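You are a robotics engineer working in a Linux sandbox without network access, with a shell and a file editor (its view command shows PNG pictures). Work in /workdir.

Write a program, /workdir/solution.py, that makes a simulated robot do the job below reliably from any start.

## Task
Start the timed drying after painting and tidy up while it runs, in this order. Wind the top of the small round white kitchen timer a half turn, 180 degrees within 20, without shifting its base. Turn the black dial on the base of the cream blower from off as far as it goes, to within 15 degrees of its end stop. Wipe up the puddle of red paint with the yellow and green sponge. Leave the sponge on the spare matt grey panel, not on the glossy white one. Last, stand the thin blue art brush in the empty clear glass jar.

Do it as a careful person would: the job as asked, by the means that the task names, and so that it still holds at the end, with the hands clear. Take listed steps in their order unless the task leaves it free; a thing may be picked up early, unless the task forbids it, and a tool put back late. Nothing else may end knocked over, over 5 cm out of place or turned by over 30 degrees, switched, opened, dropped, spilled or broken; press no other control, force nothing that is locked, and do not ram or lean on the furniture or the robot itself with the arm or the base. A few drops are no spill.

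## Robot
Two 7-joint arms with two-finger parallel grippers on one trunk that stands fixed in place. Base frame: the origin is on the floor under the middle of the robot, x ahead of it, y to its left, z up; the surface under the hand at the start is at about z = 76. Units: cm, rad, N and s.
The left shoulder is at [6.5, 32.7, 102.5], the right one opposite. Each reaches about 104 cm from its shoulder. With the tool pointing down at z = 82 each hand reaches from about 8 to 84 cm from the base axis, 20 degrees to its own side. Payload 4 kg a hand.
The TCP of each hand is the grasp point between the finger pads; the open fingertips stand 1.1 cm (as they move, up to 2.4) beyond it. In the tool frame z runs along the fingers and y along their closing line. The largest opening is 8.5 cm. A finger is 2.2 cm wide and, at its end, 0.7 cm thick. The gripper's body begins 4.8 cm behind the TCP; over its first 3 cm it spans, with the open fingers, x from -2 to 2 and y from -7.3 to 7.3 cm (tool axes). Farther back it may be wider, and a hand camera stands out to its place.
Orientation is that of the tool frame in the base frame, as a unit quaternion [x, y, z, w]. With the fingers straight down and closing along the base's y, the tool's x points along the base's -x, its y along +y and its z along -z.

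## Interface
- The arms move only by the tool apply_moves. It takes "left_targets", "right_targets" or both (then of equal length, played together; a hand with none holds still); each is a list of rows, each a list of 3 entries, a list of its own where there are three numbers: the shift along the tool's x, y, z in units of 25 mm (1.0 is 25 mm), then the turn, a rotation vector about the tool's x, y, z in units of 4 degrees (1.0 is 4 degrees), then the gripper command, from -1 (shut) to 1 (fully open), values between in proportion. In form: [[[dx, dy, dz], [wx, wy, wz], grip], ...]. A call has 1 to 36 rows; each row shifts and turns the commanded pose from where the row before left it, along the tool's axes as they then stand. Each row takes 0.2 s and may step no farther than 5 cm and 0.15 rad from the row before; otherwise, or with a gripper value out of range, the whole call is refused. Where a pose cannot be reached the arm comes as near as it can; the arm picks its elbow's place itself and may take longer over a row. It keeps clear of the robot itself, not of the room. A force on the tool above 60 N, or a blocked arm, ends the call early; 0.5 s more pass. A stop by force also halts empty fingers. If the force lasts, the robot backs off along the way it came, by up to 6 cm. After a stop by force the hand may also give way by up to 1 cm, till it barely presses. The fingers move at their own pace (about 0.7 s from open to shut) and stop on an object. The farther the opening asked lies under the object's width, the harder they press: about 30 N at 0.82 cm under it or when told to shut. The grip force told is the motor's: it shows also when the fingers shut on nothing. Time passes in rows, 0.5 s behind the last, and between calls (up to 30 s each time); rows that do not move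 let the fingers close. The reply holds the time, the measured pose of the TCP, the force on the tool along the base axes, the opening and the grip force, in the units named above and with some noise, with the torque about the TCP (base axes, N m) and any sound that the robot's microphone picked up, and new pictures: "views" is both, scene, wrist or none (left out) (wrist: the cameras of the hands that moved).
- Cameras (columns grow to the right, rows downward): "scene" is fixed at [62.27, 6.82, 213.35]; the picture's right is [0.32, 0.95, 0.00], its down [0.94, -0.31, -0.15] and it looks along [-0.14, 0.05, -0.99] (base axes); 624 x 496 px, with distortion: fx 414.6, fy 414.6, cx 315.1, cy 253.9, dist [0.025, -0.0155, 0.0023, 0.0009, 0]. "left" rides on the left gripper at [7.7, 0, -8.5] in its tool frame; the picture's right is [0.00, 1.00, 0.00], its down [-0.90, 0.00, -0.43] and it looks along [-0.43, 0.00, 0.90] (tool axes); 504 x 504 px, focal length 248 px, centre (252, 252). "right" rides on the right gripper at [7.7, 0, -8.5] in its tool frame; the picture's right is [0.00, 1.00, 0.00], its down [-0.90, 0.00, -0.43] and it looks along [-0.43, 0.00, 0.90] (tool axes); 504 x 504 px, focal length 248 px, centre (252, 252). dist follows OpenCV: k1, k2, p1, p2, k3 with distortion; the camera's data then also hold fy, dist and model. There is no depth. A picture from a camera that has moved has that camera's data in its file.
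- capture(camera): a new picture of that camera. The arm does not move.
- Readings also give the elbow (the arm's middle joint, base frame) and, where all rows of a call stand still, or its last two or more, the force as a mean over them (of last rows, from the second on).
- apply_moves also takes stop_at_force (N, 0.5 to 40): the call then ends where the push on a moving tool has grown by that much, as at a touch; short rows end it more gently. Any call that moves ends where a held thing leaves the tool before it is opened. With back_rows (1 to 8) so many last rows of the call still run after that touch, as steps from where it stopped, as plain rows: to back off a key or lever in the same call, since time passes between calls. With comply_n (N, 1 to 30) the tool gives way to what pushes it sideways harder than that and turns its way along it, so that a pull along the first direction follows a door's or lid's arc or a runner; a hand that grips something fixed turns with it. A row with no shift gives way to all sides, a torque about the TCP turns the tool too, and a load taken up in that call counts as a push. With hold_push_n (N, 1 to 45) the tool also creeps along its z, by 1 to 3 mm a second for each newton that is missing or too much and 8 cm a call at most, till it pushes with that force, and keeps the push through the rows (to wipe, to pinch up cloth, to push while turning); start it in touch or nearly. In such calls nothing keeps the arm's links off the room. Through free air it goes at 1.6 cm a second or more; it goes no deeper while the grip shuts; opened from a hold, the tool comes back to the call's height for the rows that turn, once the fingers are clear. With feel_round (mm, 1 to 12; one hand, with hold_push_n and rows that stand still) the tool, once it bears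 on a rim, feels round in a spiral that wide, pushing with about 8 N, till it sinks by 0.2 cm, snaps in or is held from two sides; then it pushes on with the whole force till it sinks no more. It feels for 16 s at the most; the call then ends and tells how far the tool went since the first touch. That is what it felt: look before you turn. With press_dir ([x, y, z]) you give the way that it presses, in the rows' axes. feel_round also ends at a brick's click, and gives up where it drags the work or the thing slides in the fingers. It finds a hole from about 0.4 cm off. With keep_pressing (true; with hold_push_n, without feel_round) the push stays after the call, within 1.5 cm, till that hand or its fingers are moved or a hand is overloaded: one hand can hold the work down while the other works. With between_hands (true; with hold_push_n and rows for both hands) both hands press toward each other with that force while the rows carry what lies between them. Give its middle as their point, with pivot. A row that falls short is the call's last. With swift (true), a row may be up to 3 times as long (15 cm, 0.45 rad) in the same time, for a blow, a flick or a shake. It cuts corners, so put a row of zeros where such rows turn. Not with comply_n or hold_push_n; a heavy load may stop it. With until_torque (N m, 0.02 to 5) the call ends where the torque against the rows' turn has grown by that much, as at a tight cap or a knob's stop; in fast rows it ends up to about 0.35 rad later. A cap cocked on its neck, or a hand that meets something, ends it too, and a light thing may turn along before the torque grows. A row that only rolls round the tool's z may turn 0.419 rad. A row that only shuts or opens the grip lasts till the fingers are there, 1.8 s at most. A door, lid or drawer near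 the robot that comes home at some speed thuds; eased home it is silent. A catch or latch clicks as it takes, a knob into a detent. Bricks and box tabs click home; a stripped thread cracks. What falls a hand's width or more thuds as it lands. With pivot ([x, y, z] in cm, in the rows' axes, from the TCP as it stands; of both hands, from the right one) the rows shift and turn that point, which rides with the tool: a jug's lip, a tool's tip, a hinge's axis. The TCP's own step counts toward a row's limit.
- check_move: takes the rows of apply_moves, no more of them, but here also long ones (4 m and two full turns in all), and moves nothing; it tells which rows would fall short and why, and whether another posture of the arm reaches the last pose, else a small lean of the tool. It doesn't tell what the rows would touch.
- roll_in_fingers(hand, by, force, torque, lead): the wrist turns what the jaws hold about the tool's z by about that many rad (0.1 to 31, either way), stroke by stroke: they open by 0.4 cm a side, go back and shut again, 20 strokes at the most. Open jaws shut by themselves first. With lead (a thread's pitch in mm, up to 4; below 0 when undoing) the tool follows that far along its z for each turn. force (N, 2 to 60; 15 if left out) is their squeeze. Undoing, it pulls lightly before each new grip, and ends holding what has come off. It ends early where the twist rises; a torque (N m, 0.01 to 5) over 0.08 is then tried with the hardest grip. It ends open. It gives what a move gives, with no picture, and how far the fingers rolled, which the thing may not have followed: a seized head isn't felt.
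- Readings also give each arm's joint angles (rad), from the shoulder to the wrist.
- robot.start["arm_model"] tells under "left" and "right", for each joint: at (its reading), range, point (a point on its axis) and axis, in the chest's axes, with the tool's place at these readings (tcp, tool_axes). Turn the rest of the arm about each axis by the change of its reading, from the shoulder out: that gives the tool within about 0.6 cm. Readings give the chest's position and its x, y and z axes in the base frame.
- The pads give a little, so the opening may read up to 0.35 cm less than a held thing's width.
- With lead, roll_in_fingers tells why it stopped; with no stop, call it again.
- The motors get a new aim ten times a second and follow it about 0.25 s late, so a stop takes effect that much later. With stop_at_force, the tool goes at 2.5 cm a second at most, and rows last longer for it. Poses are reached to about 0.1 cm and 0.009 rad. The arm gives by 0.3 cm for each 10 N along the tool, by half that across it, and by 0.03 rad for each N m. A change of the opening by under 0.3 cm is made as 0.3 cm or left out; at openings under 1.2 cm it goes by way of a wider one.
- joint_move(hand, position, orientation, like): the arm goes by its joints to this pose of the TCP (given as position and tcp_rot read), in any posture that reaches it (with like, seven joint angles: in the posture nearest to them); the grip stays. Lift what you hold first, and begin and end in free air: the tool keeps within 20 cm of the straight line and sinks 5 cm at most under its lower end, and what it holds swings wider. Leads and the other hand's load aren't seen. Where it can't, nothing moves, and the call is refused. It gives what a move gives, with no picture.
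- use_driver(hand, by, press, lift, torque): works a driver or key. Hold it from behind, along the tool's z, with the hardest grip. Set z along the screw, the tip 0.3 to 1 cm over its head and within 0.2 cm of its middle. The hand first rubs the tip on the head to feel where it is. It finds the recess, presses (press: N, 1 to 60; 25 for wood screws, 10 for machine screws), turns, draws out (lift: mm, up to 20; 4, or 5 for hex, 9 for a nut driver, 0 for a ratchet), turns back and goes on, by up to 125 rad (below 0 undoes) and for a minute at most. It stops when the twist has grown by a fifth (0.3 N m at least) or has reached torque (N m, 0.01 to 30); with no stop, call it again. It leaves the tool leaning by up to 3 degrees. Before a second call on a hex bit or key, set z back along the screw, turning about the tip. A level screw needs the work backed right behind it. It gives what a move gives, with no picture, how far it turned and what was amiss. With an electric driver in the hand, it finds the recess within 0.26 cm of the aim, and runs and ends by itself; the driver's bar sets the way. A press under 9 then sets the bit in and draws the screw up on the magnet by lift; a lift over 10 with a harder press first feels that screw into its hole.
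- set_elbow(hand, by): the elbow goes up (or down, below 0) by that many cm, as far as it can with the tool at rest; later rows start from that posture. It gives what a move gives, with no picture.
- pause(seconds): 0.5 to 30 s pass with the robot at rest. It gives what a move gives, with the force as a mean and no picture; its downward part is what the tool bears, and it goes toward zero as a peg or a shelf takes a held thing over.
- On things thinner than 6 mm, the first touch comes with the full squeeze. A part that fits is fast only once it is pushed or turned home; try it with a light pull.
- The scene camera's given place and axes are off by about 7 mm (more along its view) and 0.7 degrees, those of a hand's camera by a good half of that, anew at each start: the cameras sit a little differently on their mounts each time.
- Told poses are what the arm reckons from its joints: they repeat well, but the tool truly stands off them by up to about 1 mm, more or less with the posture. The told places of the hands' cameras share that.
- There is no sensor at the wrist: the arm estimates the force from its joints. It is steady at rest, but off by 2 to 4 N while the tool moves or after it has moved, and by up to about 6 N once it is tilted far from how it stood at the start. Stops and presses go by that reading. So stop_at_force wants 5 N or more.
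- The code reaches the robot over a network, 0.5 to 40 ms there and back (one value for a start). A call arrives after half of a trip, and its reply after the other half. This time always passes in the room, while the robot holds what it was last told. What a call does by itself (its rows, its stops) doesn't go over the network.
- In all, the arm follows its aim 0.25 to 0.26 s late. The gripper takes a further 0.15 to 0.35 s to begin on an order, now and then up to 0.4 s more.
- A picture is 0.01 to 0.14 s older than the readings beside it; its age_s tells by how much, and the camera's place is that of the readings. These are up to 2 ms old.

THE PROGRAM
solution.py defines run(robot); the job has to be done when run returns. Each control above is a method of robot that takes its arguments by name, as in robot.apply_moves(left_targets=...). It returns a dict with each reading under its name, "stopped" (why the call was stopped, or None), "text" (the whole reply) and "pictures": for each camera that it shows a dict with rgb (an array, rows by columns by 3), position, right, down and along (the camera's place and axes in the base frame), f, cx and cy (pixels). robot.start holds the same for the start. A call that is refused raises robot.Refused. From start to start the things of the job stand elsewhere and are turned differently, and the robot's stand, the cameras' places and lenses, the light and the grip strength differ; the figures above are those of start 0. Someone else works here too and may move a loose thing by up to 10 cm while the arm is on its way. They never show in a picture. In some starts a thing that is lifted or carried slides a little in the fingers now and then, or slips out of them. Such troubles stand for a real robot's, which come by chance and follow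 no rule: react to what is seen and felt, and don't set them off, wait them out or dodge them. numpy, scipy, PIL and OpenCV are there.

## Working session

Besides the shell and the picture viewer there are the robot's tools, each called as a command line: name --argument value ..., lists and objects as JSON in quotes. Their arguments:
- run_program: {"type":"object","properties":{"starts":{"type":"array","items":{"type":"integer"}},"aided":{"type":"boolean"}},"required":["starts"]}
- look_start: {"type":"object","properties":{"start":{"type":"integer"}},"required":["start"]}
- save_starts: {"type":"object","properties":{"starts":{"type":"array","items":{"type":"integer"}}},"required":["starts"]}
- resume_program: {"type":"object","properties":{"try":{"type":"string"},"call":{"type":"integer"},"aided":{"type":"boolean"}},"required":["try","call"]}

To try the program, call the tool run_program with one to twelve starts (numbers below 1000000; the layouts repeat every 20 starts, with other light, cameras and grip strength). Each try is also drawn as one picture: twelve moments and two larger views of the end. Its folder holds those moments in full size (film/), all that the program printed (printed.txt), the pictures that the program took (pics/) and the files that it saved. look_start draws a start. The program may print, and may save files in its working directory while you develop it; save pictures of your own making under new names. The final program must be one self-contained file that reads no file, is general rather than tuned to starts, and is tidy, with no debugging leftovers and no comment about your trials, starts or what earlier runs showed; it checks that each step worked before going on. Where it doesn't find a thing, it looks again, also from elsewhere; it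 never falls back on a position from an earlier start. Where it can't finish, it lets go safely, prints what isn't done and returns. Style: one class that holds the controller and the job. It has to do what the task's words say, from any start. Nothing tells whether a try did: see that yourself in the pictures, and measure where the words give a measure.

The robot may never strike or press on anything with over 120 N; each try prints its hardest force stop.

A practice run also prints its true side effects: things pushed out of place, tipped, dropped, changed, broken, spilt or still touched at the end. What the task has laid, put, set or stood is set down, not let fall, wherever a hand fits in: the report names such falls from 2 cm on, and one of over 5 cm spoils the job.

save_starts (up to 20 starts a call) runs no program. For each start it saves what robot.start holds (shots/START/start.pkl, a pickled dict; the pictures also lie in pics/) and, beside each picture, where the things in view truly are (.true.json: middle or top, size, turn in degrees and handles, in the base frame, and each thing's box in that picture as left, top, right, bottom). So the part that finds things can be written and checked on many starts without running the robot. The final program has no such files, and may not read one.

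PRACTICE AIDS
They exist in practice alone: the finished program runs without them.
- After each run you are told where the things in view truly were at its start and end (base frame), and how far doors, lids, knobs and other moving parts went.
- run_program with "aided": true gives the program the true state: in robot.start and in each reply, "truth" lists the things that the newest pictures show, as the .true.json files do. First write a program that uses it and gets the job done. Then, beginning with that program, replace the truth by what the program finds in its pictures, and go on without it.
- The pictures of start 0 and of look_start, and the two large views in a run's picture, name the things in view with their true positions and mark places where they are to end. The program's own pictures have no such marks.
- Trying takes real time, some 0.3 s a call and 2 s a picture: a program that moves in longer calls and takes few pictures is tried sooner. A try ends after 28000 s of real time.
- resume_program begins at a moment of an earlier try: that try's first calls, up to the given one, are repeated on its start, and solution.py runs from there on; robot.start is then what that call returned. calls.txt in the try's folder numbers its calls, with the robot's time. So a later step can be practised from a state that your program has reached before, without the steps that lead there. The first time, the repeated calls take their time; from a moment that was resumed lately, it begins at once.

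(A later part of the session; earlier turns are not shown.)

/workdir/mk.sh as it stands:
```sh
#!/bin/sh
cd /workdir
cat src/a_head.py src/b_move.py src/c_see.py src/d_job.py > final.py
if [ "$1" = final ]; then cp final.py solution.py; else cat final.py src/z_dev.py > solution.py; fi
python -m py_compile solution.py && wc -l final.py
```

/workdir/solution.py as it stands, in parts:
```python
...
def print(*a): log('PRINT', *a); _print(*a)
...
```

run_program --starts '[204,17,22,30]' --aided true

```text
start 204: the program ran to its end; ended at 133 s after 63 calls; force stops 0; side effects: sponge was laid on the spill, not wiped over it; picture: runs/027_start204/film.png
truly, at the start (base frame, cm): dial middle [69.1, -12.0, 80.8], turned to 0.0 degrees (shut 0.0, open 355.0); blower dial middle [91.8, 0.9, 81.3], turned to -0.0 degrees (shut 0.0, open 100.0); sponge middle [36.5, -15.5, 77.6]; bare panel top [36.2, -37.8, 76.8], turned 169.0 degrees; art brush middle [29.1, 43.1, 76.5], turned 165.0 degrees; rinsing jar middle [38.1, 13.7, 80.7], turned 90.0 degrees; paper sheet middle [65.0, 30.0, 76.0], its own corners [[50.2, 40.5, 76.0], [50.2, 19.5, 76.1], [79.9, 19.5, 76.1], [79.9, 40.5, 76.0]], 100% lying open; glued panel middle [65.7, 30.7, 76.4], turned -88.0 degrees; long pebble middle [55.2, 2.0, 76.7], turned 14.0 degrees; veined round pebble middle [49.1, 1.0, 76.7], turned 66.0 degrees; large angular pebble middle [52.9, 0.9, 77.1], turned -136.0 degrees; chipped pebble middle [50.6, 1.0, 76.8], turned 111.0 degrees; speckled chipped pebble middle [56.3, 0.7, 76.8], turned 171.0 degrees; round pebble middle [50.0, -0.6, 76.9], turned -29.0 degrees; long pebble middle [58.0, 1.2, 76.7], turned 101.0 degrees; angular pebble middle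 [54.7, 0.0, 76.8], turned 112.0 degrees
truly, at the end (base frame, cm): dial middle [69.1, -12.0, 80.8], turned to 0.0 degrees (shut 0.0, open 355.0); blower dial middle [91.5, 0.1, 81.3], turned to 100.0 degrees (shut 0.0, open 100.0); sponge middle [36.5, -15.5, 77.6]; bare panel top [36.2, -37.8, 76.8], turned 169.0 degrees; art brush middle [29.1, 43.1, 76.5], turned 165.0 degrees; rinsing jar middle [38.1, 13.7, 80.7], turned 90.0 degrees; bare panel middle [36.2, -37.8, 76.4], turned 171.0 degrees; sorting dish middle [55.0, -48.5, 77.4], turned -90.0 degrees; round pebble middle [49.4, -39.8, 76.7], turned 66.0 degrees; small long pebble middle [50.7, -40.6, 76.6], turned -165.0 degrees; veined angular pebble middle [50.9, -39.0, 76.9], turned 114.0 degrees; round pebble middle [49.4, -38.0, 76.7], turned -12.0 degrees; round pebble middle [52.3, -40.0, 76.8], turned 47.0 degrees; glue brush middle [35.0, 75.0, 76.4], turned -90.0 degrees; angular pebble middle [52.2, -38.6, 76.8], turned -104.0 degrees; small veined chipped pebble middle [49.3, -36.3, 76.6], turned 115.0 degrees
truly, parts that move: dial turns from 0 (shut) to 355 (open) degrees: 0 at the start, 0 to 0 on the way, 0 at the end; blower dial turns from 0 (shut) to 100 (open) degrees: -0 at the start, -0 to 100 on the way, 100 at the end; blower fan turns from 0 (shut) to 360 (open) degrees: -0 at the start, -0 to 264365 on the way, 264365 at the end

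start 17: the program ran to its end; ended at 128 s after 63 calls; force stops 0; side effects: sponge was laid on the spill, not wiped over it; picture: runs/027_start17/film.png
truly, at the start (base frame, cm): dial middle [63.1, 19.5, 80.8], turned to 0.0 degrees (shut 0.0, open 355.0); blower dial middle [91.8, 10.9, 81.3], turned to -0.0 degrees (shut 0.0, open 100.0); sponge middle [27.6, -4.5, 77.6]; bare panel top [35.3, -36.0, 76.8], turned 153.0 degrees; art brush middle [26.0, 57.1, 76.5], turned -102.0 degrees; rinsing jar middle [33.5, 38.5, 80.7], turned -17.0 degrees; paper sheet middle [65.0, 40.0, 76.0], its own corners [[50.2, 50.5, 76.0], [50.2, 29.5, 76.1], [79.8, 29.5, 76.1], [79.9, 50.5, 76.0]], 100% lying open; glued panel middle [65.7, 40.7, 76.4], turned -88.0 degrees; kitchen timer middle [63.1, 19.5, 77.7], turned -144.0 degrees; large long pebble middle [49.2, -3.1, 76.8], turned 97.0 degrees; veined round pebble middle [49.1, 11.0, 76.7], turned 66.0 degrees; small veined angular pebble middle [48.9, -1.1, 76.7], turned 70.0 degrees; chipped pebble middle [50.6, 11.0, 76.8], turned 111.0 degrees; large angular pebble middle [52.9, 10.9, 77.1], turned -136.0 degrees; speckled round pebble middle [49.7, 0.4, 76.8], turned -159.0 degrees; large long pebble middle [49.5, -5.8, 76.8], turned -49.0 degrees
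truly, at the end (base frame, cm): dial middle [63.1, 19.5, 80.8], turned to 0.0 degrees (shut 0.0, open 355.0); blower dial middle [91.3, 10.1, 81.3], turned to 100.0 degrees (shut 0.0, open 100.0); sponge middle [27.6, -4.5, 77.6]; bare panel top [35.3, -36.0, 76.8], turned 153.0 degrees; art brush middle [26.0, 57.1, 76.5], turned -102.0 degrees; rinsing jar middle [33.5, 38.5, 80.7], turned -17.0 degrees; bare panel middle [35.3, -36.0, 76.4], turned 155.0 degrees; sorting dish middle [55.0, -38.5, 77.4], turned -90.0 degrees; round pebble middle [49.4, -29.8, 76.7], turned 66.0 degrees; round pebble middle [52.4, -30.0, 76.8], turned 47.0 degrees; veined angular pebble middle [50.9, -29.0, 76.9], turned 114.0 degrees
truly, parts that move: dial turns from 0 (shut) to 355 (open) degrees: 0 at the start, 0 to 0 on the way, 0 at the end; blower dial turns from 0 (shut) to 100 (open) degrees: -0 at the start, -0 to 100 on the way, 100 at the end; blower fan turns from 0 (shut) to 360 (open) degrees: -0 at the start, -0 to 242369 on the way, 242369 at the end

start 22: the program ran to its end; ended at 127 s after 63 calls; force stops 0; side effects: sponge was laid on the spill, not wiped over it; picture: runs/027_start22/film.png
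truly, at the start (base frame, cm): dial middle [70.5, -8.1, 80.8], turned to 0.0 degrees (shut 0.0, open 355.0); blower dial middle [91.8, 5.9, 81.3], turned to -0.0 degrees (shut 0.0, open 100.0); sponge middle [33.1, -8.4, 77.6]; bare panel top [30.2, -33.2, 76.8], turned -160.0 degrees; art brush middle [40.6, 63.9, 76.5], turned -33.0 degrees; rinsing jar middle [44.6, 18.2, 80.7], turned 107.0 degrees; measuring jug middle [73.0, -68.0, 98.2], turned -30.0 degrees; sorting dish middle [55.0, -43.5, 77.4], turned -90.0 degrees; veined round pebble middle [49.1, 6.0, 76.7], turned 66.0 degrees; chipped pebble middle [50.6, 6.0, 76.8], turned 111.0 degrees; round pebble middle [50.0, 4.4, 76.9], turned -29.0 degrees; large angular pebble middle [52.9, 5.9, 77.1], turned -136.0 degrees; long pebble middle [55.2, 7.0, 76.7], turned 14.0 degrees; veined angular pebble middle [51.9, 3.6, 76.7], turned 40.0 degrees; speckled round pebble middle [50.0, 2.7, 76.7], turned -142.0 degrees; angular pebble middle [54.7, 5.0, 76.8], turned 112.0 degrees
truly, at the end (base frame, cm): dial middle [70.5, -8.1, 80.8], turned to 0.0 degrees (shut 0.0, open 355.0); blower dial middle [91.6, 4.6, 81.3], turned to 100.0 degrees (shut 0.0, open 100.0); sponge middle [33.1, -8.4, 77.6]; bare panel top [30.2, -33.2, 76.8], turned -160.0 degrees; art brush middle [40.6, 63.9, 76.5], turned -33.0 degrees; rinsing jar middle [44.6, 18.2, 80.7], turned 107.0 degrees; sorting dish middle [55.0, -43.5, 77.4], turned -90.0 degrees; round pebble middle [49.4, -34.8, 76.7], turned 66.0 degrees; small long pebble middle [50.7, -35.6, 76.6], turned -165.0 degrees; bare panel middle [30.2, -33.2, 76.4], turned -158.0 degrees; veined angular pebble middle [50.9, -34.0, 76.9], turned 114.0 degrees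; round pebble middle [52.3, -35.0, 76.8], turned 47.0 degrees; round pebble middle [49.4, -33.0, 76.7], turned -12.0 degrees; angular pebble middle [52.2, -33.6, 76.8], turned -104.0 degrees; veined round pebble middle [54.1, -34.6, 77.0], turned -78.0 degrees; angular pebble middle [50.8, -31.8, 76.9], turned -129.0 degrees
truly, parts that move: dial turns from 0 (shut) to 355 (open) degrees: 0 at the start, 0 to 0 on the way, 0 at the end; blower dial turns from 0 (shut) to 100 (open) degrees: -0 at the start, -0 to 100 on the way, 100 at the end; blower fan turns from 0 (shut) to 360 (open) degrees: -0 at the start, -0 to 222011 on the way, 222011 at the end

start 30: the program ran to its end; ended at 129 s after 63 calls; force stops 0; side effects: sponge was laid on the spill, not wiped over it; picture: runs/027_start30/film.png
truly, at the start (base frame, cm): dial middle [57.0, 10.3, 80.8], turned to 0.0 degrees (shut 0.0, open 355.0); blower dial middle [96.8, 0.9, 81.3], turned to -0.0 degrees (shut 0.0, open 100.0); sponge middle [45.5, -23.9, 77.6]; bare panel top [33.9, -46.1, 76.8], turned 98.0 degrees; art brush middle [35.3, 19.5, 76.5], turned -147.0 degrees; rinsing jar middle [42.1, 38.4, 80.7], turned -149.0 degrees; large long pebble middle [54.2, -13.1, 76.8], turned 97.0 degrees; large long pebble middle [54.5, -15.8, 76.8], turned -49.0 degrees; speckled round pebble middle [54.7, -9.6, 76.8], turned -159.0 degrees; large angular pebble middle [55.7, -11.7, 77.0], turned 99.0 degrees; round pebble middle [55.6, -14.9, 76.7], turned -37.0 degrees; round pebble middle [54.5, -7.4, 77.0], turned 125.0 degrees; small veined angular pebble middle [54.8, -21.4, 76.8], turned 37.0 degrees; large veined round pebble middle [57.3, -13.6, 76.9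], turned 54.0 degrees; angular pebble middle [57.3, -15.7, 76.8], turned 97.0 degrees; round pebble middle [56.8, -9.7, 76.8], turned -108.0 degrees
truly, at the end (base frame, cm): dial middle [57.0, 10.3, 80.8], turned to 0.0 degrees (shut 0.0, open 355.0); blower dial middle [96.6, 0.3, 81.3], turned to 100.0 degrees (shut 0.0, open 100.0); sponge middle [45.5, -23.9, 77.6]; bare panel top [33.9, -46.1, 76.8], turned 98.0 degrees; art brush middle [35.3, 19.5, 76.5], turned -147.0 degrees; rinsing jar middle [42.1, 38.4, 80.7], turned -149.0 degrees; bare panel middle [33.9, -46.1, 76.4], turned 100.0 degrees; glue brush middle [40.0, 75.0, 76.4], turned -90.0 degrees; round pebble middle [54.4, -39.8, 76.7], turned 66.0 degrees; small long pebble middle [55.7, -40.6, 76.6], turned -165.0 degrees; sorting dish middle [60.0, -48.5, 77.4], turned -90.0 degrees; round pebble middle [54.4, -38.0, 76.7], turned -12.0 degrees; veined angular pebble middle [55.9, -39.0, 76.9], turned 114.0 degrees; round pebble middle [57.3, -40.0, 76.8], turned 47.0 degrees; small veined chipped pebble middle [54.3, -36.4, 76.6], turned 115.0 degrees; angular pebble middle [55.8, -36.8, 76.9], turned -129.0 degrees
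truly, parts that move: dial turns from 0 (shut) to 355 (open) degrees: 0 at the start, 0 to 0 on the way, 0 at the end; blower dial turns from 0 (shut) to 100 (open) degrees: -0 at the start, -0 to 100 on the way, 100 at the end; blower fan turns from 0 (shut) to 360 (open) degrees: -0 at the start, -0 to 235817 on the way, 235817 at the end
```

```bash
cd /workdir; for s in 204 17 22 30; do tmp/L 027_start$s 'STEP turn' | grep -E 'SPOT|g=[1-4][0-9]|END' | tail -n +3 | cut -c1-130; echo; done
```

```text
 SPOT dial v13 [92.01 0.69] s=0.94 h=12 err [ 0.21 -0.21]
 t=91.1 l n=1 p=[91.83 0.94 82.45] h=-12.7 t=56.0 F=[0.4, 3.4, 3.6] w=2.75 g=20.1 
 t=93.9 l n=9 p=[91.8 0.65 82.46] h=-49.2 t=55.7 F=[-2.4, 4.2, 2.9] w=2.75 g=20.5 
 SPOT dial v14 [92.01 0.53] s=0.93 h=332 err [ 0.31 -0.17]
 t=101.4 l n=1 p=[91.87 0.7 82.4 ] h=-12.8 t=56.0 F=[3.4, 3.3, 4.8] w=2.75 g=19.8 
 t=104.1 l n=9 p=[91.69 0.41 82.38] h=-49.1 t=55.8 F=[-0.5, 1.0, 3.2] w=2.72 g=19.9 ['heard: click']
 SPOT dial v15 [91.89 0.32] s=0.98 h=294 err [ 0.29 -0.18]
 t=111.4 l n=1 p=[91.65 0.5 82.48] h=-12.8 t=56.1 F=[0.2, 2.8, 5.3] w=2.75 g=19.8 
 t=113.6 l n=7 p=[91.66 0.23 82.5 ] h=-40.8 t=55.9 F=[-3.4, 1.5, 5.3] w=2.72 g=19.7 ['heard: click']
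 SPOT dial v16 [91.87 -0.04] s=0.99 h=268 err [ 0.27 -0.34]
 t=120.1 l n=1 p=[91.72 0.31 82.36] h=-12.4 t=55.8 F=[-0.9, 4.8, 4.3] w=2.75 g=19.6 
 t=121.4 l n=4 p=[91.74 0.05 82.35] h=-24.8 t=55.9 F=[2.9, 4.7, 3.7] w=2.72 g=19.7 
 SPOT dial v17 [91.85 -0.14] s=1.00 h=266 err [ 0.35 -0.24]
END turn_dial True 132.9 cpu 1.9 wound 0.0 dialled 106.0

 SPOT dial v13 [91.93 10.75] s=0.93 h=14 err [ 0.13 -0.15]
 t=88.9 l n=1 p=[91.81 11.03 82.39] h=-16.2 t=55.8 F=[-0.4, 3.3, -0.9] w=2.72 g=32.0 
 t=91.3 l n=9 p=[91.6 10.68 82.45] h=-52.8 t=56.1 F=[-2.4, 4.0, 2.3] w=2.72 g=31.5 
 SPOT dial v14 [91.78 10.6 ] s=0.91 h=332 err [ 0.18 -0.1 ]
 t=97.8 l n=1 p=[91.65 10.83 82.42] h=-16.7 t=55.8 F=[1.5, 1.8, 1.6] w=2.72 g=32.1 
 t=100.1 l n=9 p=[91.48 10.58 82.45] h=-52.6 t=56.2 F=[-0.3, 3.0, 2.1] w=2.72 g=31.9 ['heard: click']
 SPOT dial v15 [91.69 10.45] s=0.94 h=290 err [ 0.19 -0.15]
 t=106.3 l n=1 p=[91.57 10.68 82.33] h=-16.5 t=55.9 F=[1.1, 3.6, 0.2] w=2.72 g=31.9 
 t=108.8 l n=6 p=[91.42 10.31 82.35] h=-38.7 t=55.7 F=[-0.6, 0.0, -1.1] w=2.72 g=31.7 ['heard: click']
 SPOT dial v16 [91.51 10.16] s=0.97 h=268 err [ 0.11 -0.14]
 t=115.1 l n=1 p=[91.28 10.44 82.43] h=-16.1 t=56.1 F=[-0.2, 3.6, -0.2] w=2.75 g=31.6 
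 t=116.4 l n=4 p=[91.36 10.22 82.41] h=-28.3 t=55.7 F=[1.7, 4.5, 0.5] w=2.75 g=31.7 
 SPOT dial v17 [91.45 9.95] s=0.98 h=268 err [ 0.15 -0.15]
END turn_dial True 127.7 cpu 2.3 wound 0.0 dialled 106.0

 SPOT dial v13 [91.66 5.68] s=0.94 h=10 err [-0.14 -0.22]
 t=90.5 l n=1 p=[91.51 5.84 82.37] h=0.0 t=56.4 F=[-0.2, 4.0, 1.0] w=2.72 g=15.9 
 t=92.8 l n=9 p=[91.45 5.67 82.36] h=-36.1 t=55.6 F=[1.9, 7.2, 0.8] w=2.72 g=16.7 
 SPOT dial v14 [91.54 5.37] s=0.93 h=330 err [-0.16 -0.23]
 t=98.6 l n=1 p=[91.34 5.51 82.35] h=0.5 t=56.1 F=[-1.8, 2.6, 0.1] w=2.72 g=16.1 
 t=101.0 l n=9 p=[91.3 5.24 82.36] h=-36.4 t=55.9 F=[-0.3, 6.3, 0.3] w=2.72 g=16.3 ['heard: click']
 SPOT dial v15 [91.48 4.86] s=0.97 h=290 err [-0.12 -0.24]
 t=106.8 l n=1 p=[91.32 5.03 82.3 ] h=0.3 t=55.5 F=[2.7, 3.2, 1.0] w=2.72 g=16.4 
 t=109.0 l n=7 p=[91.25 4.79 82.33] h=-25.5 t=56.2 F=[2.8, 5.6, -1.7] w=2.72 g=16.2 ['heard: click']
 SPOT dial v16 [91.41 4.44] s=1.00 h=268 err [-0.09 -0.26]
 t=114.3 l n=1 p=[91.12 4.6 82.42] h=0.2 t=55.8 F=[-1.4, 3.8, 0.3] w=2.76 g=16.2 
 t=115.6 l n=4 p=[91.35 4.57 82.44] h=-11.3 t=56.2 F=[0.1, 6.0, 0.0] w=2.76 g=16.5 
 SPOT dial v17 [91.47 4.34] s=1.00 h=268 err [-0.13 -0.26]
END turn_dial True 126.9 cpu 1.8 wound 0.0 dialled 102.0

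 SPOT dial v13 [96.85 0.67] s=0.86 h=18 err [ 0.05 -0.23]
 t=91.0 l n=1 p=[96.68 0.82 82.45] h=-11.3 t=68.1 F=[1.5, 1.2, -0.2] w=2.76 g=18.1 
 t=93.3 l n=9 p=[96.58 0.74 82.3 ] h=-47.8 t=67.7 F=[-2.3, 4.6, -0.5] w=2.76 g=17.8 
 SPOT dial v14 [96.83 0.5 ] s=0.89 h=332 err [ 0.13 -0.2 ]
 t=99.0 l n=1 p=[96.64 0.63 82.34] h=-11.3 t=68.4 F=[-0.4, 0.7, 0.1] w=2.76 g=19.9 
 t=101.3 l n=9 p=[96.57 0.52 82.23] h=-47.5 t=67.8 F=[-4.0, 1.5, -0.5] w=2.76 g=20.1 ['heard: click']
 SPOT dial v15 [96.79 0.18] s=0.90 h=290 err [ 0.09 -0.22]
 t=108.9 l n=1 p=[96.68 0.36 82.41] h=-11.6 t=67.9 F=[-0.8, 4.0, 0.9] w=2.76 g=19.7 
 t=110.4 l n=5 p=[96.61 0.28 82.34] h=-29.8 t=67.8 F=[-0.5, 5.9, 1.3] w=2.76 g=20.4 
 SPOT dial v16 [96.78 0.13] s=0.87 h=266 err [ 0.08 -0.17]
 t=115.8 l n=1 p=[96.63 0.25 82.5 ] h=-11.4 t=68.1 F=[1.7, 3.7, 1.0] w=2.76 g=19.8 
 t=117.2 l n=4 p=[96.63 0.26 82.46] h=-23.2 t=68.3 F=[1.8, 4.8, 1.5] w=2.72 g=19.5 ['heard: click']
 SPOT dial v17 [96.74 0.11] s=0.89 h=260 err [ 0.14 -0.19]
END turn_dial True 128.8 cpu 2.3 wound 0.0 dialled 118.0
```

```bash
cd /workdir; ./mk.sh final; awk 'length>120{print FILENAME": "FNR": "length}' solution.py
```

```text
1157 final.py
```

run_program --starts '[212,213,214,215,216,217,218,219,324,330]'

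```text
start 212: the program ran to its end; ended at 260 s after 159 calls; force stops 0; side effects: none; picture: runs/028_start212/film.png
truly, at the start (base frame, cm): dial middle [71.5, -3.5, 80.8], turned to 0.0 degrees (shut 0.0, open 355.0); blower dial middle [91.8, 5.9, 81.3], turned to -0.0 degrees (shut 0.0, open 100.0); sponge middle [25.4, 0.8, 77.6]; bare panel top [34.6, -36.9, 76.8], turned -89.0 degrees; art brush middle [32.3, 44.0, 76.5], turned -109.0 degrees; rinsing jar middle [46.2, 16.0, 80.7], turned 65.0 degrees; veined round pebble middle [49.1, 6.0, 76.7], turned 66.0 degrees; chipped pebble middle [50.6, 6.0, 76.8], turned 111.0 degrees; round pebble middle [50.0, 4.4, 76.9], turned -29.0 degrees; large angular pebble middle [52.9, 5.9, 77.1], turned -136.0 degrees; veined angular pebble middle [51.9, 3.6, 76.7], turned 40.0 degrees; speckled round pebble middle [50.0, 2.7, 76.7], turned -142.0 degrees; angular pebble middle [54.7, 5.0, 76.8], turned 112.0 degrees; angular pebble middle [53.7, 3.5, 76.9], turned -60.0 degrees; speckled chipped pebble middle [56.3, 5.7, 76.8], turned 171.0 degrees; speckled long pebble middle [51.2, 2.1, 76.6], turned 34.0 degrees
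truly, at the end (base frame, cm): dial middle [71.7, -3.5, 80.8], turned to 177.1 degrees (shut 0.0, open 355.0); blower dial middle [91.8, 5.5, 81.3], turned to 100.0 degrees (shut 0.0, open 100.0); sponge middle [34.5, -37.3, 78.4]; bare panel top [34.6, -36.9, 76.8], turned -89.0 degrees; art brush middle [45.1, 13.3, 85.9], turned -104.0 degrees; rinsing jar middle [46.2, 16.0, 80.7], turned 65.0 degrees; small veined angular pebble middle [51.5, 7.0, 76.7], turned 22.0 degrees; veined round pebble middle [49.1, 6.0, 76.7], turned 66.0 degrees; chipped pebble middle [50.6, 6.0, 76.8], turned 111.0 degrees; long pebble middle [55.2, 7.0, 76.7], turned 14.0 degrees; large angular pebble middle [52.9, 5.9, 77.1], turned -136.0 degrees; long pebble middle [56.8, 7.1, 76.6], turned -156.0 degrees; round pebble middle [50.0, 4.4, 76.9], turned -29.0 degrees; paper sheet middle [65.0, 35.0, 76.0], its own corners [[50.2, 45.5, 76.0], [50.2, 24.5, 76.1], [79.9, 24.5, 76.1], [79.9, 45.5, 76.0]], 100% lying open; speckled chipped pebble middle [56.3, 5.7, 76.8], turned 171.0 degrees; angular pebble middle [54.7, 5.0, 76.8], turned 112.0 degrees
truly, parts that move: dial turns from 0 (shut) to 355 (open) degrees: 0 at the start, 0 to 192 on the way, 177.1 at the end; blower dial turns from 0 (shut) to 100 (open) degrees: -0 at the start, -0 to 100 on the way, 100 at the end; blower fan turns from 0 (shut) to 360 (open) degrees: -0 at the start, -0 to 208985 on the way, 208985 at the end
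All done.

start 213: the program ran to its end; ended at 256 s after 154 calls; force stops 0; side effects: none; picture: runs/028_start213/film.png
truly, at the start (base frame, cm): dial middle [79.5, 5.4, 80.8], turned to 0.0 degrees (shut 0.0, open 355.0); blower dial middle [91.8, 5.9, 81.3], turned to -0.0 degrees (shut 0.0, open 100.0); sponge middle [31.3, -11.6, 77.6]; bare panel top [35.6, -31.8, 76.8], turned -161.0 degrees; art brush middle [45.8, 64.7, 76.5], turned 67.0 degrees; rinsing jar middle [34.9, 17.3, 80.7], turned -174.0 degrees; large long pebble middle [49.2, -8.1, 76.8], turned 97.0 degrees; large long pebble middle [49.5, -10.8, 76.8], turned -49.0 degrees; speckled round pebble middle [49.7, -4.6, 76.8], turned -159.0 degrees; round pebble middle [50.6, -9.9, 76.7], turned -37.0 degrees; large angular pebble middle [50.8, -6.7, 77.0], turned 99.0 degrees; round pebble middle [49.5, -2.4, 77.0], turned 125.0 degrees; large speckled angular pebble middle [50.0, -18.4, 77.0], turned 53.0 degrees; large veined round pebble middle [52.3, -8.6, 76.9], turned 54.0 degrees; angular pebble middle [52.3, -10.7, 76.8], turned 97.0 degrees; round pebble middle [51.8, -4.7, 76.8], turned -108.0 degrees
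truly, at the end (base frame, cm): dial middle [79.5, 5.1, 80.8], turned to 177.3 degrees (shut 0.0, open 355.0); blower dial middle [91.7, 4.8, 81.3], turned to 100.0 degrees (shut 0.0, open 100.0); sponge middle [35.7, -32.2, 78.4]; bare panel top [35.6, -31.8, 76.8], turned -161.0 degrees; art brush middle [36.3, 19.8, 85.9], turned 60.0 degrees; rinsing jar middle [34.9, 17.3, 80.7], turned -174.0 degrees; veined round pebble middle [49.1, 6.0, 76.7], turned 66.0 degrees; small long pebble middle [50.0, 7.2, 76.6], turned -166.0 degrees; small veined round pebble middle [49.0, 3.6, 76.6], turned -67.0 degrees; round pebble middle [50.0, 4.4, 76.9], turned -29.0 degrees; chipped pebble middle [50.6, 6.0, 76.8], turned 111.0 degrees; speckled round pebble middle [50.0, 2.7, 76.7], turned -142.0 degrees; small veined angular pebble middle [51.5, 7.0, 76.7], turned 22.0 degrees; small chipped pebble middle [49.0, 0.5, 76.6], turned -116.0 degrees; small veined round pebble middle [49.9, 1.3, 76.7], turned -80.0 degrees; veined angular pebble middle [51.9, 3.6, 76.7], turned 40.0 degrees
truly, parts that move: dial turns from 0 (shut) to 355 (open) degrees: 0 at the start, 0 to 190.8 on the way, 177.3 at the end; blower dial turns from 0 (shut) to 100 (open) degrees: -0 at the start, -0 to 100 on the way, 100 at the end; blower fan turns from 0 (shut) to 360 (open) degrees: -0 at the start, -0 to 222245 on the way, 222245 at the end
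All done.

start 214: the program ran to its end; ended at 261 s after 150 calls; force stops 0; side effects: none; picture: runs/028_start214/film.png
truly, at the start (base frame, cm): dial middle [75.0, -1.2, 80.8], turned to 0.0 degrees (shut 0.0, open 355.0); blower dial middle [91.8, 5.9, 81.3], turned to -0.0 degrees (shut 0.0, open 100.0); sponge middle [39.6, -13.1, 77.6]; bare panel top [33.9, -40.0, 76.8], turned 54.0 degrees; art brush middle [28.3, 51.8, 76.5], turned -84.0 degrees; rinsing jar middle [44.3, 20.2, 80.7], turned -164.0 degrees; large speckled angular pebble middle [50.0, -18.4, 77.0], turned 53.0 degrees; paper sheet middle [65.0, 35.0, 76.0], its own corners [[50.2, 45.5, 76.0], [50.2, 24.5, 76.1], [79.9, 24.5, 76.1], [79.9, 45.5, 76.0]], 100% lying open; small veined angular pebble middle [49.8, -16.4, 76.8], turned 37.0 degrees; glued panel middle [65.7, 35.7, 76.4], turned -88.0 degrees; large long pebble middle [49.5, -10.8, 76.8], turned -49.0 degrees; chipped pebble middle [50.1, -20.3, 76.8], turned -110.0 degrees; round pebble middle [49.6, -22.0, 76.8], turned 138.0 degrees; small angular pebble middle [51.2, -16.5, 76.7], turned -151.0 degrees; round pebble middle [52.2, -19.4, 77.0], turned -165.0 degrees; small round pebble middle [51.0, -11.9, 76.6], turned 17.0 degrees
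truly, at the end (base frame, cm): dial middle [74.9, -1.1, 80.8], turned to 176.7 degrees (shut 0.0, open 355.0); blower dial middle [91.7, 6.3, 81.3], turned to 100.0 degrees (shut 0.0, open 100.0); sponge middle [34.3, -39.7, 78.4]; bare panel top [33.9, -40.0, 76.8], turned 54.0 degrees; art brush middle [44.5, 17.3, 85.9], turned -86.0 degrees; rinsing jar middle [44.3, 20.2, 80.7], turned -164.0 degrees; paper sheet middle [65.0, 35.0, 76.0], its own corners [[50.2, 45.5, 76.0], [50.2, 24.5, 76.1], [79.9, 24.5, 76.1], [79.9, 45.5, 76.0]], 100% lying open; glued panel middle [65.7, 35.7, 76.4], turned -88.0 degrees; small veined angular pebble middle [51.5, 7.0, 76.7], turned 22.0 degrees; veined round pebble middle [49.1, 6.0, 76.7], turned 66.0 degrees; chipped pebble middle [50.6, 6.0, 76.8], turned 111.0 degrees; large angular pebble middle [52.9, 5.9, 77.1], turned -136.0 degrees; long pebble middle [55.2, 7.0, 76.7], turned 14.0 degrees; round pebble middle [50.0, 4.4, 76.9], turned -29.0 degrees; angular pebble middle [54.7, 5.0, 76.8], turned 112.0 degrees; speckled chipped pebble middle [56.3, 5.7, 76.8], turned 171.0 degrees
truly, parts that move: dial turns from 0 (shut) to 355 (open) degrees: 0 at the start, 0 to 192.6 on the way, 176.7 at the end; blower dial turns from 0 (shut) to 100 (open) degrees: -0 at the start, -0 to 100 on the way, 100 at the end; blower fan turns from 0 (shut) to 360 (open) degrees: -0 at the start, -0 to 216785 on the way, 216785 at the end
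All done.

start 215: the program ran to its end; ended at 262 s after 155 calls; force stops 0; side effects: none; picture: runs/028_start215/film.png
truly, at the start (base frame, cm): dial middle [77.1, 3.5, 80.8], turned to 0.0 degrees (shut 0.0, open 355.0); blower dial middle [91.8, 5.9, 81.3], turned to -0.0 degrees (shut 0.0, open 100.0); sponge middle [25.8, -11.6, 77.6]; bare panel top [32.9, -37.4, 76.8], turned -97.0 degrees; art brush middle [37.9, 42.7, 76.5], turned 86.0 degrees; rinsing jar middle [27.0, 12.5, 80.7], turned -149.0 degrees; small veined angular pebble middle [49.8, -16.4, 76.8], turned 37.0 degrees; large long pebble middle [49.5, -10.8, 76.8], turned -49.0 degrees; large speckled angular pebble middle [50.0, -18.4, 77.0], turned 53.0 degrees; small angular pebble middle [51.2, -16.5, 76.7], turned -151.0 degrees; large long pebble middle [49.2, -8.1, 76.8], turned 97.0 degrees; round pebble middle [50.6, -9.9, 76.7], turned -37.0 degrees; chipped pebble middle [50.1, -20.3, 76.8], turned -110.0 degrees; round pebble middle [52.2, -19.4, 77.0], turned -165.0 degrees; round pebble middle [49.6, -22.0, 76.8], turned 138.0 degrees; angular pebble middle [52.3, -10.7, 76.8], turned 97.0 degrees
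truly, at the end (base frame, cm): dial middle [77.2, 3.6, 80.8], turned to 175.1 degrees (shut 0.0, open 355.0); blower dial middle [91.7, 6.0, 81.3], turned to 100.0 degrees (shut 0.0, open 100.0); sponge middle [33.3, -37.4, 78.4]; bare panel top [32.9, -37.4, 76.8], turned -97.0 degrees; art brush middle [28.6, 14.9, 85.8], turned 58.0 degrees; rinsing jar middle [27.0, 12.5, 80.7], turned -149.0 degrees; round pebble middle [50.0, 4.4, 76.9], turned -29.0 degrees; small veined round pebble middle [49.0, 3.6, 76.6], turned -67.0 degrees; veined round pebble middle [49.1, 6.0, 76.7], turned 66.0 degrees; speckled round pebble middle [50.0, 2.7, 76.7], turned -142.0 degrees; small veined round pebble middle [49.9, 1.3, 76.7], turned -80.0 degrees; speckled round pebble middle [50.0, -0.5, 76.7], turned 147.0 degrees; round pebble middle [49.5, -2.4, 77.0], turned 125.0 degrees; chipped pebble middle [50.6, 6.0, 76.8], turned 111.0 degrees; speckled round pebble middle [51.5, 0.6, 77.0], turned -163.0 degrees; small long pebble middle [50.0, 7.2, 76.6], turned -166.0 degrees
truly, parts that move: dial turns from 0 (shut) to 355 (open) degrees: 0 at the start, 0 to 189.5 on the way, 175.1 at the end; blower dial turns from 0 (shut) to 100 (open) degrees: -0 at the start, -0 to 100 on the way, 100 at the end; blower fan turns from 0 (shut) to 360 (open) degrees: -0 at the start, -0 to 232463 on the way, 232463 at the end
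All done.

start 216: the program ran to its end; ended at 283 s after 165 calls; force stops 0; side effects: none; picture: runs/028_start216/film.png
truly, at the start (base frame, cm): dial middle [74.2, -8.1, 80.8], turned to 0.0 degrees (shut 0.0, open 355.0); blower dial middle [91.8, 5.9, 81.3], turned to -0.0 degrees (shut 0.0, open 100.0); sponge middle [24.2, 5.8, 77.6]; bare panel top [33.9, -31.0, 76.8], turned 144.0 degrees; art brush middle [44.8, 25.3, 76.5], turned -104.0 degrees; rinsing jar middle [28.0, 35.7, 80.7], turned -172.0 degrees; large long pebble middle [49.5, -10.8, 76.8], turned -49.0 degrees; large long pebble middle [49.2, -8.1, 76.8], turned 97.0 degrees; round pebble middle [50.6, -9.9, 76.7], turned -37.0 degrees; large angular pebble middle [50.8, -6.7, 77.0], turned 99.0 degrees; large veined round pebble middle [52.3, -8.6, 76.9], turned 54.0 degrees; speckled round pebble middle [49.7, -4.6, 76.8], turned -159.0 degrees; angular pebble middle [52.3, -10.7, 76.8], turned 97.0 degrees; small veined angular pebble middle [49.8, -16.4, 76.8], turned 37.0 degrees; large speckled angular pebble middle [50.0, -18.4, 77.0], turned 53.0 degrees; veined angular pebble middle [54.4, -9.3, 77.0], turned -120.0 degrees
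truly, at the end (base frame, cm): dial middle [74.3, -8.2, 80.8], turned to 178.6 degrees (shut 0.0, open 355.0); blower dial middle [91.6, 5.7, 81.3], turned to 100.0 degrees (shut 0.0, open 100.0); sponge middle [34.2, -30.8, 78.4]; bare panel top [33.9, -31.0, 76.8], turned 144.0 degrees; art brush middle [27.2, 32.9, 85.9], turned -103.0 degrees; rinsing jar middle [28.0, 35.7, 80.7], turned -172.0 degrees; large angular pebble middle [52.9, 5.9, 77.1], turned -136.0 degrees; round pebble middle [50.0, 4.4, 76.9], turned -29.0 degrees; veined angular pebble middle [51.9, 3.6, 76.7], turned 40.0 degrees; speckled round pebble middle [50.0, 2.7, 76.7], turned -142.0 degrees; angular pebble middle [53.7, 3.5, 76.9], turned -60.0 degrees; speckled chipped pebble middle [56.3, 5.7, 76.8], turned 171.0 degrees; round pebble middle [52.9, 2.0, 76.7], turned 158.0 degrees; speckled round pebble middle [51.5, 0.6, 77.0], turned -163.0 degrees; large speckled long pebble middle [55.2, 2.8, 76.9], turned 74.0 degrees; angular pebble middle [58.0, 4.3, 76.8], turned -86.0 degrees
truly, parts that move: dial turns from 0 (shut) to 355 (open) degrees: 0 at the start, 0 to 195 on the way, 178.6 at the end; blower dial turns from 0 (shut) to 100 (open) degrees: -0 at the start, -0 to 100 on the way, 100 at the end; blower fan turns from 0 (shut) to 360 (open) degrees: -0 at the start, -0 to 250169 on the way, 250169 at the end
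All done.

start 217: the program ran to its end; ended at 263 s after 149 calls; force stops 0; side effects: none; picture: runs/028_start217/film.png
truly, at the start (base frame, cm): dial middle [63.1, 19.5, 80.8], turned to 0.0 degrees (shut 0.0, open 355.0); blower dial middle [91.8, 10.9, 81.3], turned to -0.0 degrees (shut 0.0, open 100.0); sponge middle [27.6, -4.5, 77.6]; bare panel top [35.3, -36.0, 76.8], turned 153.0 degrees; art brush middle [26.0, 57.1, 76.5], turned -102.0 degrees; rinsing jar middle [33.5, 38.5, 80.7], turned -17.0 degrees; large long pebble middle [49.5, -5.8, 76.8], turned -49.0 degrees; large long pebble middle [49.2, -3.1, 76.8], turned 97.0 degrees; round pebble middle [50.6, -4.9, 76.7], turned -37.0 degrees; large angular pebble middle [50.8, -1.7, 77.0], turned 99.0 degrees; angular pebble middle [52.3, -5.7, 76.8], turned 97.0 degrees; small veined angular pebble middle [49.8, -11.4, 76.8], turned 37.0 degrees; large veined round pebble middle [52.3, -3.6, 76.9], turned 54.0 degrees; speckled round pebble middle [49.7, 0.4, 76.8], turned -159.0 degrees; large speckled angular pebble middle [50.0, -13.4, 77.0], turned 53.0 degrees; small veined angular pebble middle [53.0, -7.0, 76.7], turned -22.0 degrees
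truly, at the end (base frame, cm): dial middle [63.0, 19.7, 80.8], turned to 174.8 degrees (shut 0.0, open 355.0); blower dial middle [91.6, 11.2, 81.3], turned to 100.0 degrees (shut 0.0, open 100.0); sponge middle [36.1, -35.3, 78.4]; bare panel top [35.3, -36.0, 76.8], turned 153.0 degrees; art brush middle [34.6, 35.7, 85.9], turned -73.0 degrees; rinsing jar middle [33.5, 38.5, 80.7], turned -17.0 degrees; paper sheet middle [65.0, 40.0, 76.0], its own corners [[50.2, 50.5, 76.0], [50.2, 29.5, 76.1], [79.9, 29.5, 76.1], [79.9, 50.5, 76.0]], 100% lying open; glued panel middle [65.7, 40.7, 76.4], turned -88.0 degrees; red-tipped slat middle [67.7, 51.8, 77.2], turned -92.0 degrees; veined round pebble middle [49.1, 11.0, 76.7], turned 66.0 degrees; painted board middle [65.5, 58.6, 76.4], turned -91.0 degrees; blue-dabbed slat middle [68.1, 54.5, 77.2], turned -91.0 degrees; round pebble middle [50.0, 9.4, 76.9], turned -29.0 degrees; chipped pebble middle [50.6, 11.0, 76.8], turned 111.0 degrees; glue brush middle [35.0, 85.0, 76.4], turned -90.0 degrees; small veined angular pebble middle [51.5, 12.0, 76.7], turned 22.0 degrees
truly, parts that move: dial turns from 0 (shut) to 355 (open) degrees: 0 at the start, 0 to 192 on the way, 174.8 at the end; blower dial turns from 0 (shut) to 100 (open) degrees: -0 at the start, -0 to 100 on the way, 100 at the end; blower fan turns from 0 (shut) to 360 (open) degrees: -0 at the start, -0 to 268421 on the way, 268421 at the end
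All done.

start 218: the program ran to its end; ended at 269 s after 156 calls; force stops 0; side effects: none; picture: runs/028_start218/film.png
truly, at the start (base frame, cm): dial middle [70.9, -7.5, 80.8], turned to 0.0 degrees (shut 0.0, open 355.0); blower dial middle [91.8, 10.9, 81.3], turned to -0.0 degrees (shut 0.0, open 100.0); sponge middle [32.7, -7.4, 77.6]; bare panel top [33.6, -30.9, 76.8], turned -111.0 degrees; art brush middle [37.5, 46.1, 76.5], turned 175.0 degrees; rinsing jar middle [33.3, 32.5, 80.7], turned 55.0 degrees; large speckled angular pebble middle [50.0, -13.4, 77.0], turned 53.0 degrees; round pebble middle [49.6, -17.0, 76.8], turned 138.0 degrees; chipped pebble middle [50.1, -15.3, 76.8], turned -110.0 degrees; large veined angular pebble middle [50.2, -19.4, 77.1], turned 115.0 degrees; round pebble middle [52.2, -14.4, 77.0], turned -165.0 degrees; angular pebble middle [51.7, -16.5, 76.8], turned -22.0 degrees; small angular pebble middle [51.2, -11.5, 76.7], turned -151.0 degrees; angular pebble middle [52.2, -18.6, 76.8], turned 29.0 degrees; large long pebble middle [49.5, -5.8, 76.8], turned -49.0 degrees; small speckled round pebble middle [53.3, -12.9, 76.7], turned 124.0 degrees
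truly, at the end (base frame, cm): dial middle [71.1, -7.5, 80.8], turned to 175.5 degrees (shut 0.0, open 355.0); blower dial middle [91.6, 10.0, 81.3], turned to 100.0 degrees (shut 0.0, open 100.0); sponge middle [33.8, -30.8, 78.4]; bare panel top [33.6, -30.9, 76.8], turned -111.0 degrees; art brush middle [33.1, 29.6, 85.9], turned -90.0 degrees; rinsing jar middle [33.3, 32.5, 80.7], turned 55.0 degrees; veined round pebble middle [49.1, 11.0, 76.7], turned 66.0 degrees; large angular pebble middle [52.9, 10.9, 77.1], turned -136.0 degrees; round pebble middle [50.0, 9.4, 76.9], turned -29.0 degrees; veined angular pebble middle [51.9, 8.6, 76.7], turned 40.0 degrees; speckled round pebble middle [50.0, 7.7, 76.7], turned -142.0 degrees; angular pebble middle [53.7, 8.5, 76.9], turned -60.0 degrees; speckled chipped pebble middle [56.3, 10.7, 76.8], turned 171.0 degrees; round pebble middle [52.9, 7.0, 76.7], turned 158.0 degrees; speckled round pebble middle [51.5, 5.6, 77.0], turned -163.0 degrees; large speckled long pebble middle [55.2, 7.8, 76.9], turned 74.0 degrees
truly, parts that move: dial turns from 0 (shut) to 355 (open) degrees: 0 at the start, 0 to 191.3 on the way, 175.5 at the end; blower dial turns from 0 (shut) to 100 (open) degrees: -0 at the start, -0 to 100 on the way, 100 at the end; blower fan turns from 0 (shut) to 360 (open) degrees: -0 at the start, -0 to 229031 on the way, 229031 at the end
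All done.

start 219: the program ran to its end; ended at 263 s after 159 calls; force stops 0; side effects: none; picture: runs/028_start219/film.png
truly, at the start (base frame, cm): dial middle [56.4, 17.1, 80.8], turned to 0.0 degrees (shut 0.0, open 355.0); blower dial middle [91.8, 5.9, 81.3], turned to -0.0 degrees (shut 0.0, open 100.0); sponge middle [27.6, -7.1, 77.6]; bare panel top [37.6, -24.8, 76.8], turned 178.0 degrees; art brush middle [35.1, 55.1, 76.5], turned -131.0 degrees; rinsing jar middle [29.1, 34.4, 80.7], turned -27.0 degrees; round pebble middle [49.5, -2.4, 77.0], turned 125.0 degrees; speckled round pebble middle [49.7, -4.6, 76.8], turned -159.0 degrees; large long pebble middle [49.2, -8.1, 76.8], turned 97.0 degrees; speckled round pebble middle [50.0, -0.5, 76.7], turned 147.0 degrees; large angular pebble middle [50.8, -6.7, 77.0], turned 99.0 degrees; small veined round pebble middle [49.9, 1.3, 76.7], turned -80.0 degrees; large long pebble middle [49.5, -10.8, 76.8], turned -49.0 degrees; long pebble middle [51.3, -3.3, 76.7], turned -131.0 degrees; round pebble middle [51.5, -1.5, 76.8], turned -149.0 degrees; speckled round pebble middle [50.0, 2.7, 76.7], turned -142.0 degrees
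truly, at the end (base frame, cm): dial middle [56.3, 17.0, 80.8], turned to 175.0 degrees (shut 0.0, open 355.0); blower dial middle [91.5, 5.8, 81.3], turned to 100.0 degrees (shut 0.0, open 100.0); sponge middle [38.0, -24.7, 78.4]; bare panel top [37.6, -24.8, 76.8], turned 178.0 degrees; art brush middle [27.7, 31.9, 85.9], turned -120.0 degrees; rinsing jar middle [29.1, 34.4, 80.7], turned -27.0 degrees; kitchen timer middle [56.3, 17.0, 77.7], turned 106.0 degrees; veined round pebble middle [49.1, 6.0, 76.7], turned 66.0 degrees; chipped pebble middle [50.6, 6.0, 76.8], turned 111.0 degrees; large angular pebble middle [52.9, 5.9, 77.1], turned -136.0 degrees; round pebble middle [50.0, 4.4, 76.9], turned -29.0 degrees; veined angular pebble middle [51.9, 3.6, 76.7], turned 40.0 degrees; speckled round pebble middle [50.0, 2.7, 76.7], turned -142.0 degrees; angular pebble middle [54.7, 5.0, 76.8], turned 112.0 degrees; angular pebble middle [53.7, 3.5, 76.9], turned -60.0 degrees; speckled chipped pebble middle [56.3, 5.7, 76.8], turned 171.0 degrees
truly, parts that move: dial turns from 0 (shut) to 355 (open) degrees: 0 at the start, 0 to 190.2 on the way, 175 at the end; blower dial turns from 0 (shut) to 100 (open) degrees: -0 at the start, -0 to 100 on the way, 100 at the end; blower fan turns from 0 (shut) to 360 (open) degrees: -0 at the start, -0 to 223181 on the way, 223181 at the end
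All done.

start 324: the program ran to its end; ended at 272 s after 152 calls; force stops 0; side effects: none; picture: runs/028_start324/film.png
truly, at the start (base frame, cm): dial middle [69.1, -12.0, 80.8], turned to 0.0 degrees (shut 0.0, open 355.0); blower dial middle [91.8, 0.9, 81.3], turned to -0.0 degrees (shut 0.0, open 100.0); sponge middle [36.5, -15.5, 77.6]; bare panel top [36.2, -37.8, 76.8], turned 169.0 degrees; art brush middle [29.1, 43.1, 76.5], turned 165.0 degrees; rinsing jar middle [38.1, 13.7, 80.7], turned 90.0 degrees; veined round pebble middle [49.1, 1.0, 76.7], turned 66.0 degrees; chipped pebble middle [50.6, 1.0, 76.8], turned 111.0 degrees; large long pebble middle [49.5, -15.8, 76.8], turned -49.0 degrees; large long pebble middle [49.2, -13.1, 76.8], turned 97.0 degrees; large angular pebble middle [52.9, 0.9, 77.1], turned -136.0 degrees; round pebble middle [50.6, -14.9, 76.7], turned -37.0 degrees; round pebble middle [50.0, -0.6, 76.9], turned -29.0 degrees; large angular pebble middle [50.7, -11.7, 77.0], turned 99.0 degrees; speckled round pebble middle [49.7, -9.6, 76.8], turned -159.0 degrees; large veined round pebble middle [52.3, -13.6, 76.9], turned 54.0 degrees
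truly, at the end (base frame, cm): dial middle [68.6, -12.2, 80.8], turned to 173.5 degrees (shut 0.0, open 355.0); blower dial middle [91.7, 0.8, 81.3], turned to 100.0 degrees (shut 0.0, open 100.0); sponge middle [36.1, -37.9, 78.4]; bare panel top [36.2, -37.8, 76.8], turned 169.0 degrees; art brush middle [36.6, 11.2, 85.9], turned -118.0 degrees; rinsing jar middle [38.1, 13.7, 80.7], turned 90.0 degrees; small long pebble middle [50.0, 2.2, 76.6], turned -166.0 degrees; veined round pebble middle [49.1, 1.0, 76.7], turned 66.0 degrees; small veined angular pebble middle [51.5, 2.0, 76.7], turned 22.0 degrees; chipped pebble middle [50.6, 1.0, 76.8], turned 111.0 degrees; large angular pebble middle [52.9, 0.9, 77.1], turned -136.0 degrees; round pebble middle [50.0, -0.6, 76.9], turned -29.0 degrees; long pebble middle [55.2, 2.0, 76.7], turned 14.0 degrees; small veined round pebble middle [49.0, -1.4, 76.6], turned -67.0 degrees; long pebble middle [56.8, 2.1, 76.6], turned -156.0 degrees; veined angular pebble middle [51.9, -1.4, 76.7], turned 40.0 degrees
truly, parts that move: dial turns from 0 (shut) to 355 (open) degrees: 0 at the start, 0 to 190.4 on the way, 173.5 at the end; blower dial turns from 0 (shut) to 100 (open) degrees: -0 at the start, -0 to 100 on the way, 100 at the end; blower fan turns from 0 (shut) to 360 (open) degrees: -0 at the start, -0 to 235115 on the way, 235115 at the end
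All done.

start 330: the program ran to its end; ended at 265 s after 151 calls; force stops 0; side effects: none; picture: runs/028_start330/film.png
truly, at the start (base frame, cm): dial middle [57.0, 10.3, 80.8], turned to 0.0 degrees (shut 0.0, open 355.0); blower dial middle [96.8, 0.9, 81.3], turned to -0.0 degrees (shut 0.0, open 100.0); sponge middle [45.5, -23.9, 77.6]; bare panel top [33.9, -46.1, 76.8], turned 98.0 degrees; art brush middle [35.3, 19.5, 76.5], turned -147.0 degrees; rinsing jar middle [42.1, 38.4, 80.7], turned -149.0 degrees; large long pebble middle [54.5, -15.8, 76.8], turned -49.0 degrees; large long pebble middle [54.2, -13.1, 76.8], turned 97.0 degrees; large speckled angular pebble middle [55.0, -23.4, 77.0], turned 53.0 degrees; round pebble middle [55.6, -14.9, 76.7], turned -37.0 degrees; chipped pebble middle [55.1, -25.3, 76.8], turned -110.0 degrees; round pebble middle [54.6, -27.1, 76.8], turned 138.0 degrees; large angular pebble middle [55.7, -11.7, 77.0], turned 99.0 degrees; speckled round pebble middle [54.7, -9.6, 76.8], turned -159.0 degrees; angular pebble middle [57.3, -15.7, 76.8], turned 97.0 degrees; round pebble middle [57.2, -24.4, 77.0], turned -165.0 degrees
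truly, at the end (base frame, cm): dial middle [56.9, 10.2, 80.8], turned to 174.2 degrees (shut 0.0, open 355.0); blower dial middle [96.6, 0.6, 81.3], turned to 100.0 degrees (shut 0.0, open 100.0); sponge middle [33.7, -46.0, 78.4]; bare panel top [33.9, -46.1, 76.8], turned 98.0 degrees; art brush middle [43.1, 35.6, 85.9], turned -70.0 degrees; rinsing jar middle [42.1, 38.4, 80.7], turned -149.0 degrees; glue brush middle [40.0, 75.0, 76.4], turned -90.0 degrees; painted board middle [70.5, 48.6, 76.4], turned -91.0 degrees; red-tipped slat middle [72.7, 41.8, 77.2], turned -92.0 degrees; blue-dabbed slat middle [73.1, 44.5, 77.2], turned -91.0 degrees; red-streaked slat middle [73.2, 47.8, 77.2], turned -92.0 degrees; pink-and-green slat middle [73.2, 51.1, 77.2], turned -90.0 degrees; red-blotched slat middle [73.3, 54.1, 77.2], turned -88.0 degrees; paper sheet middle [70.0, 30.0, 76.0], its own corners [[55.2, 40.5, 76.0], [55.2, 19.5, 76.1], [84.9, 19.5, 76.1], [84.9, 40.5, 76.0]], 100% lying open; glued panel middle [70.7, 30.7, 76.4], turned -88.0 degrees; paint brush middle [53.5, 79.9, 76.4], turned 88.0 degrees
truly, parts that move: dial turns from 0 (shut) to 355 (open) degrees: 0 at the start, 0 to 189.3 on the way, 174.2 at the end; blower dial turns from 0 (shut) to 100 (open) degrees: -0 at the start, -0 to 100 on the way, 100 at the end; blower fan turns from 0 (shut) to 360 (open) degrees: -0 at the start, -0 to 250481 on the way, 250481 at the end
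All done.
```

```bash
cd /workdir; cp solution.py good_028.py; ls runs/028_start212/film; python -c "
import cv2,glob
for f in sorted(glob.glob('runs/028_start212/film/*.png'))[-3:]: print(f, cv2.imread(f).shape)"
```

```text
00_0s.png
01_30s.png
02_43s.png
03_78s.png
04_91s.png
05_109s.png
06_125s.png
07_148s.png
08_168s.png
09_198s.png
10_222s.png
11_260s.png
runs/028_start212/film/09_198s.png (400, 640, 3)
runs/028_start212/film/10_222s.png (400, 640, 3)
runs/028_start212/film/11_260s.png (400, 640, 3)
```

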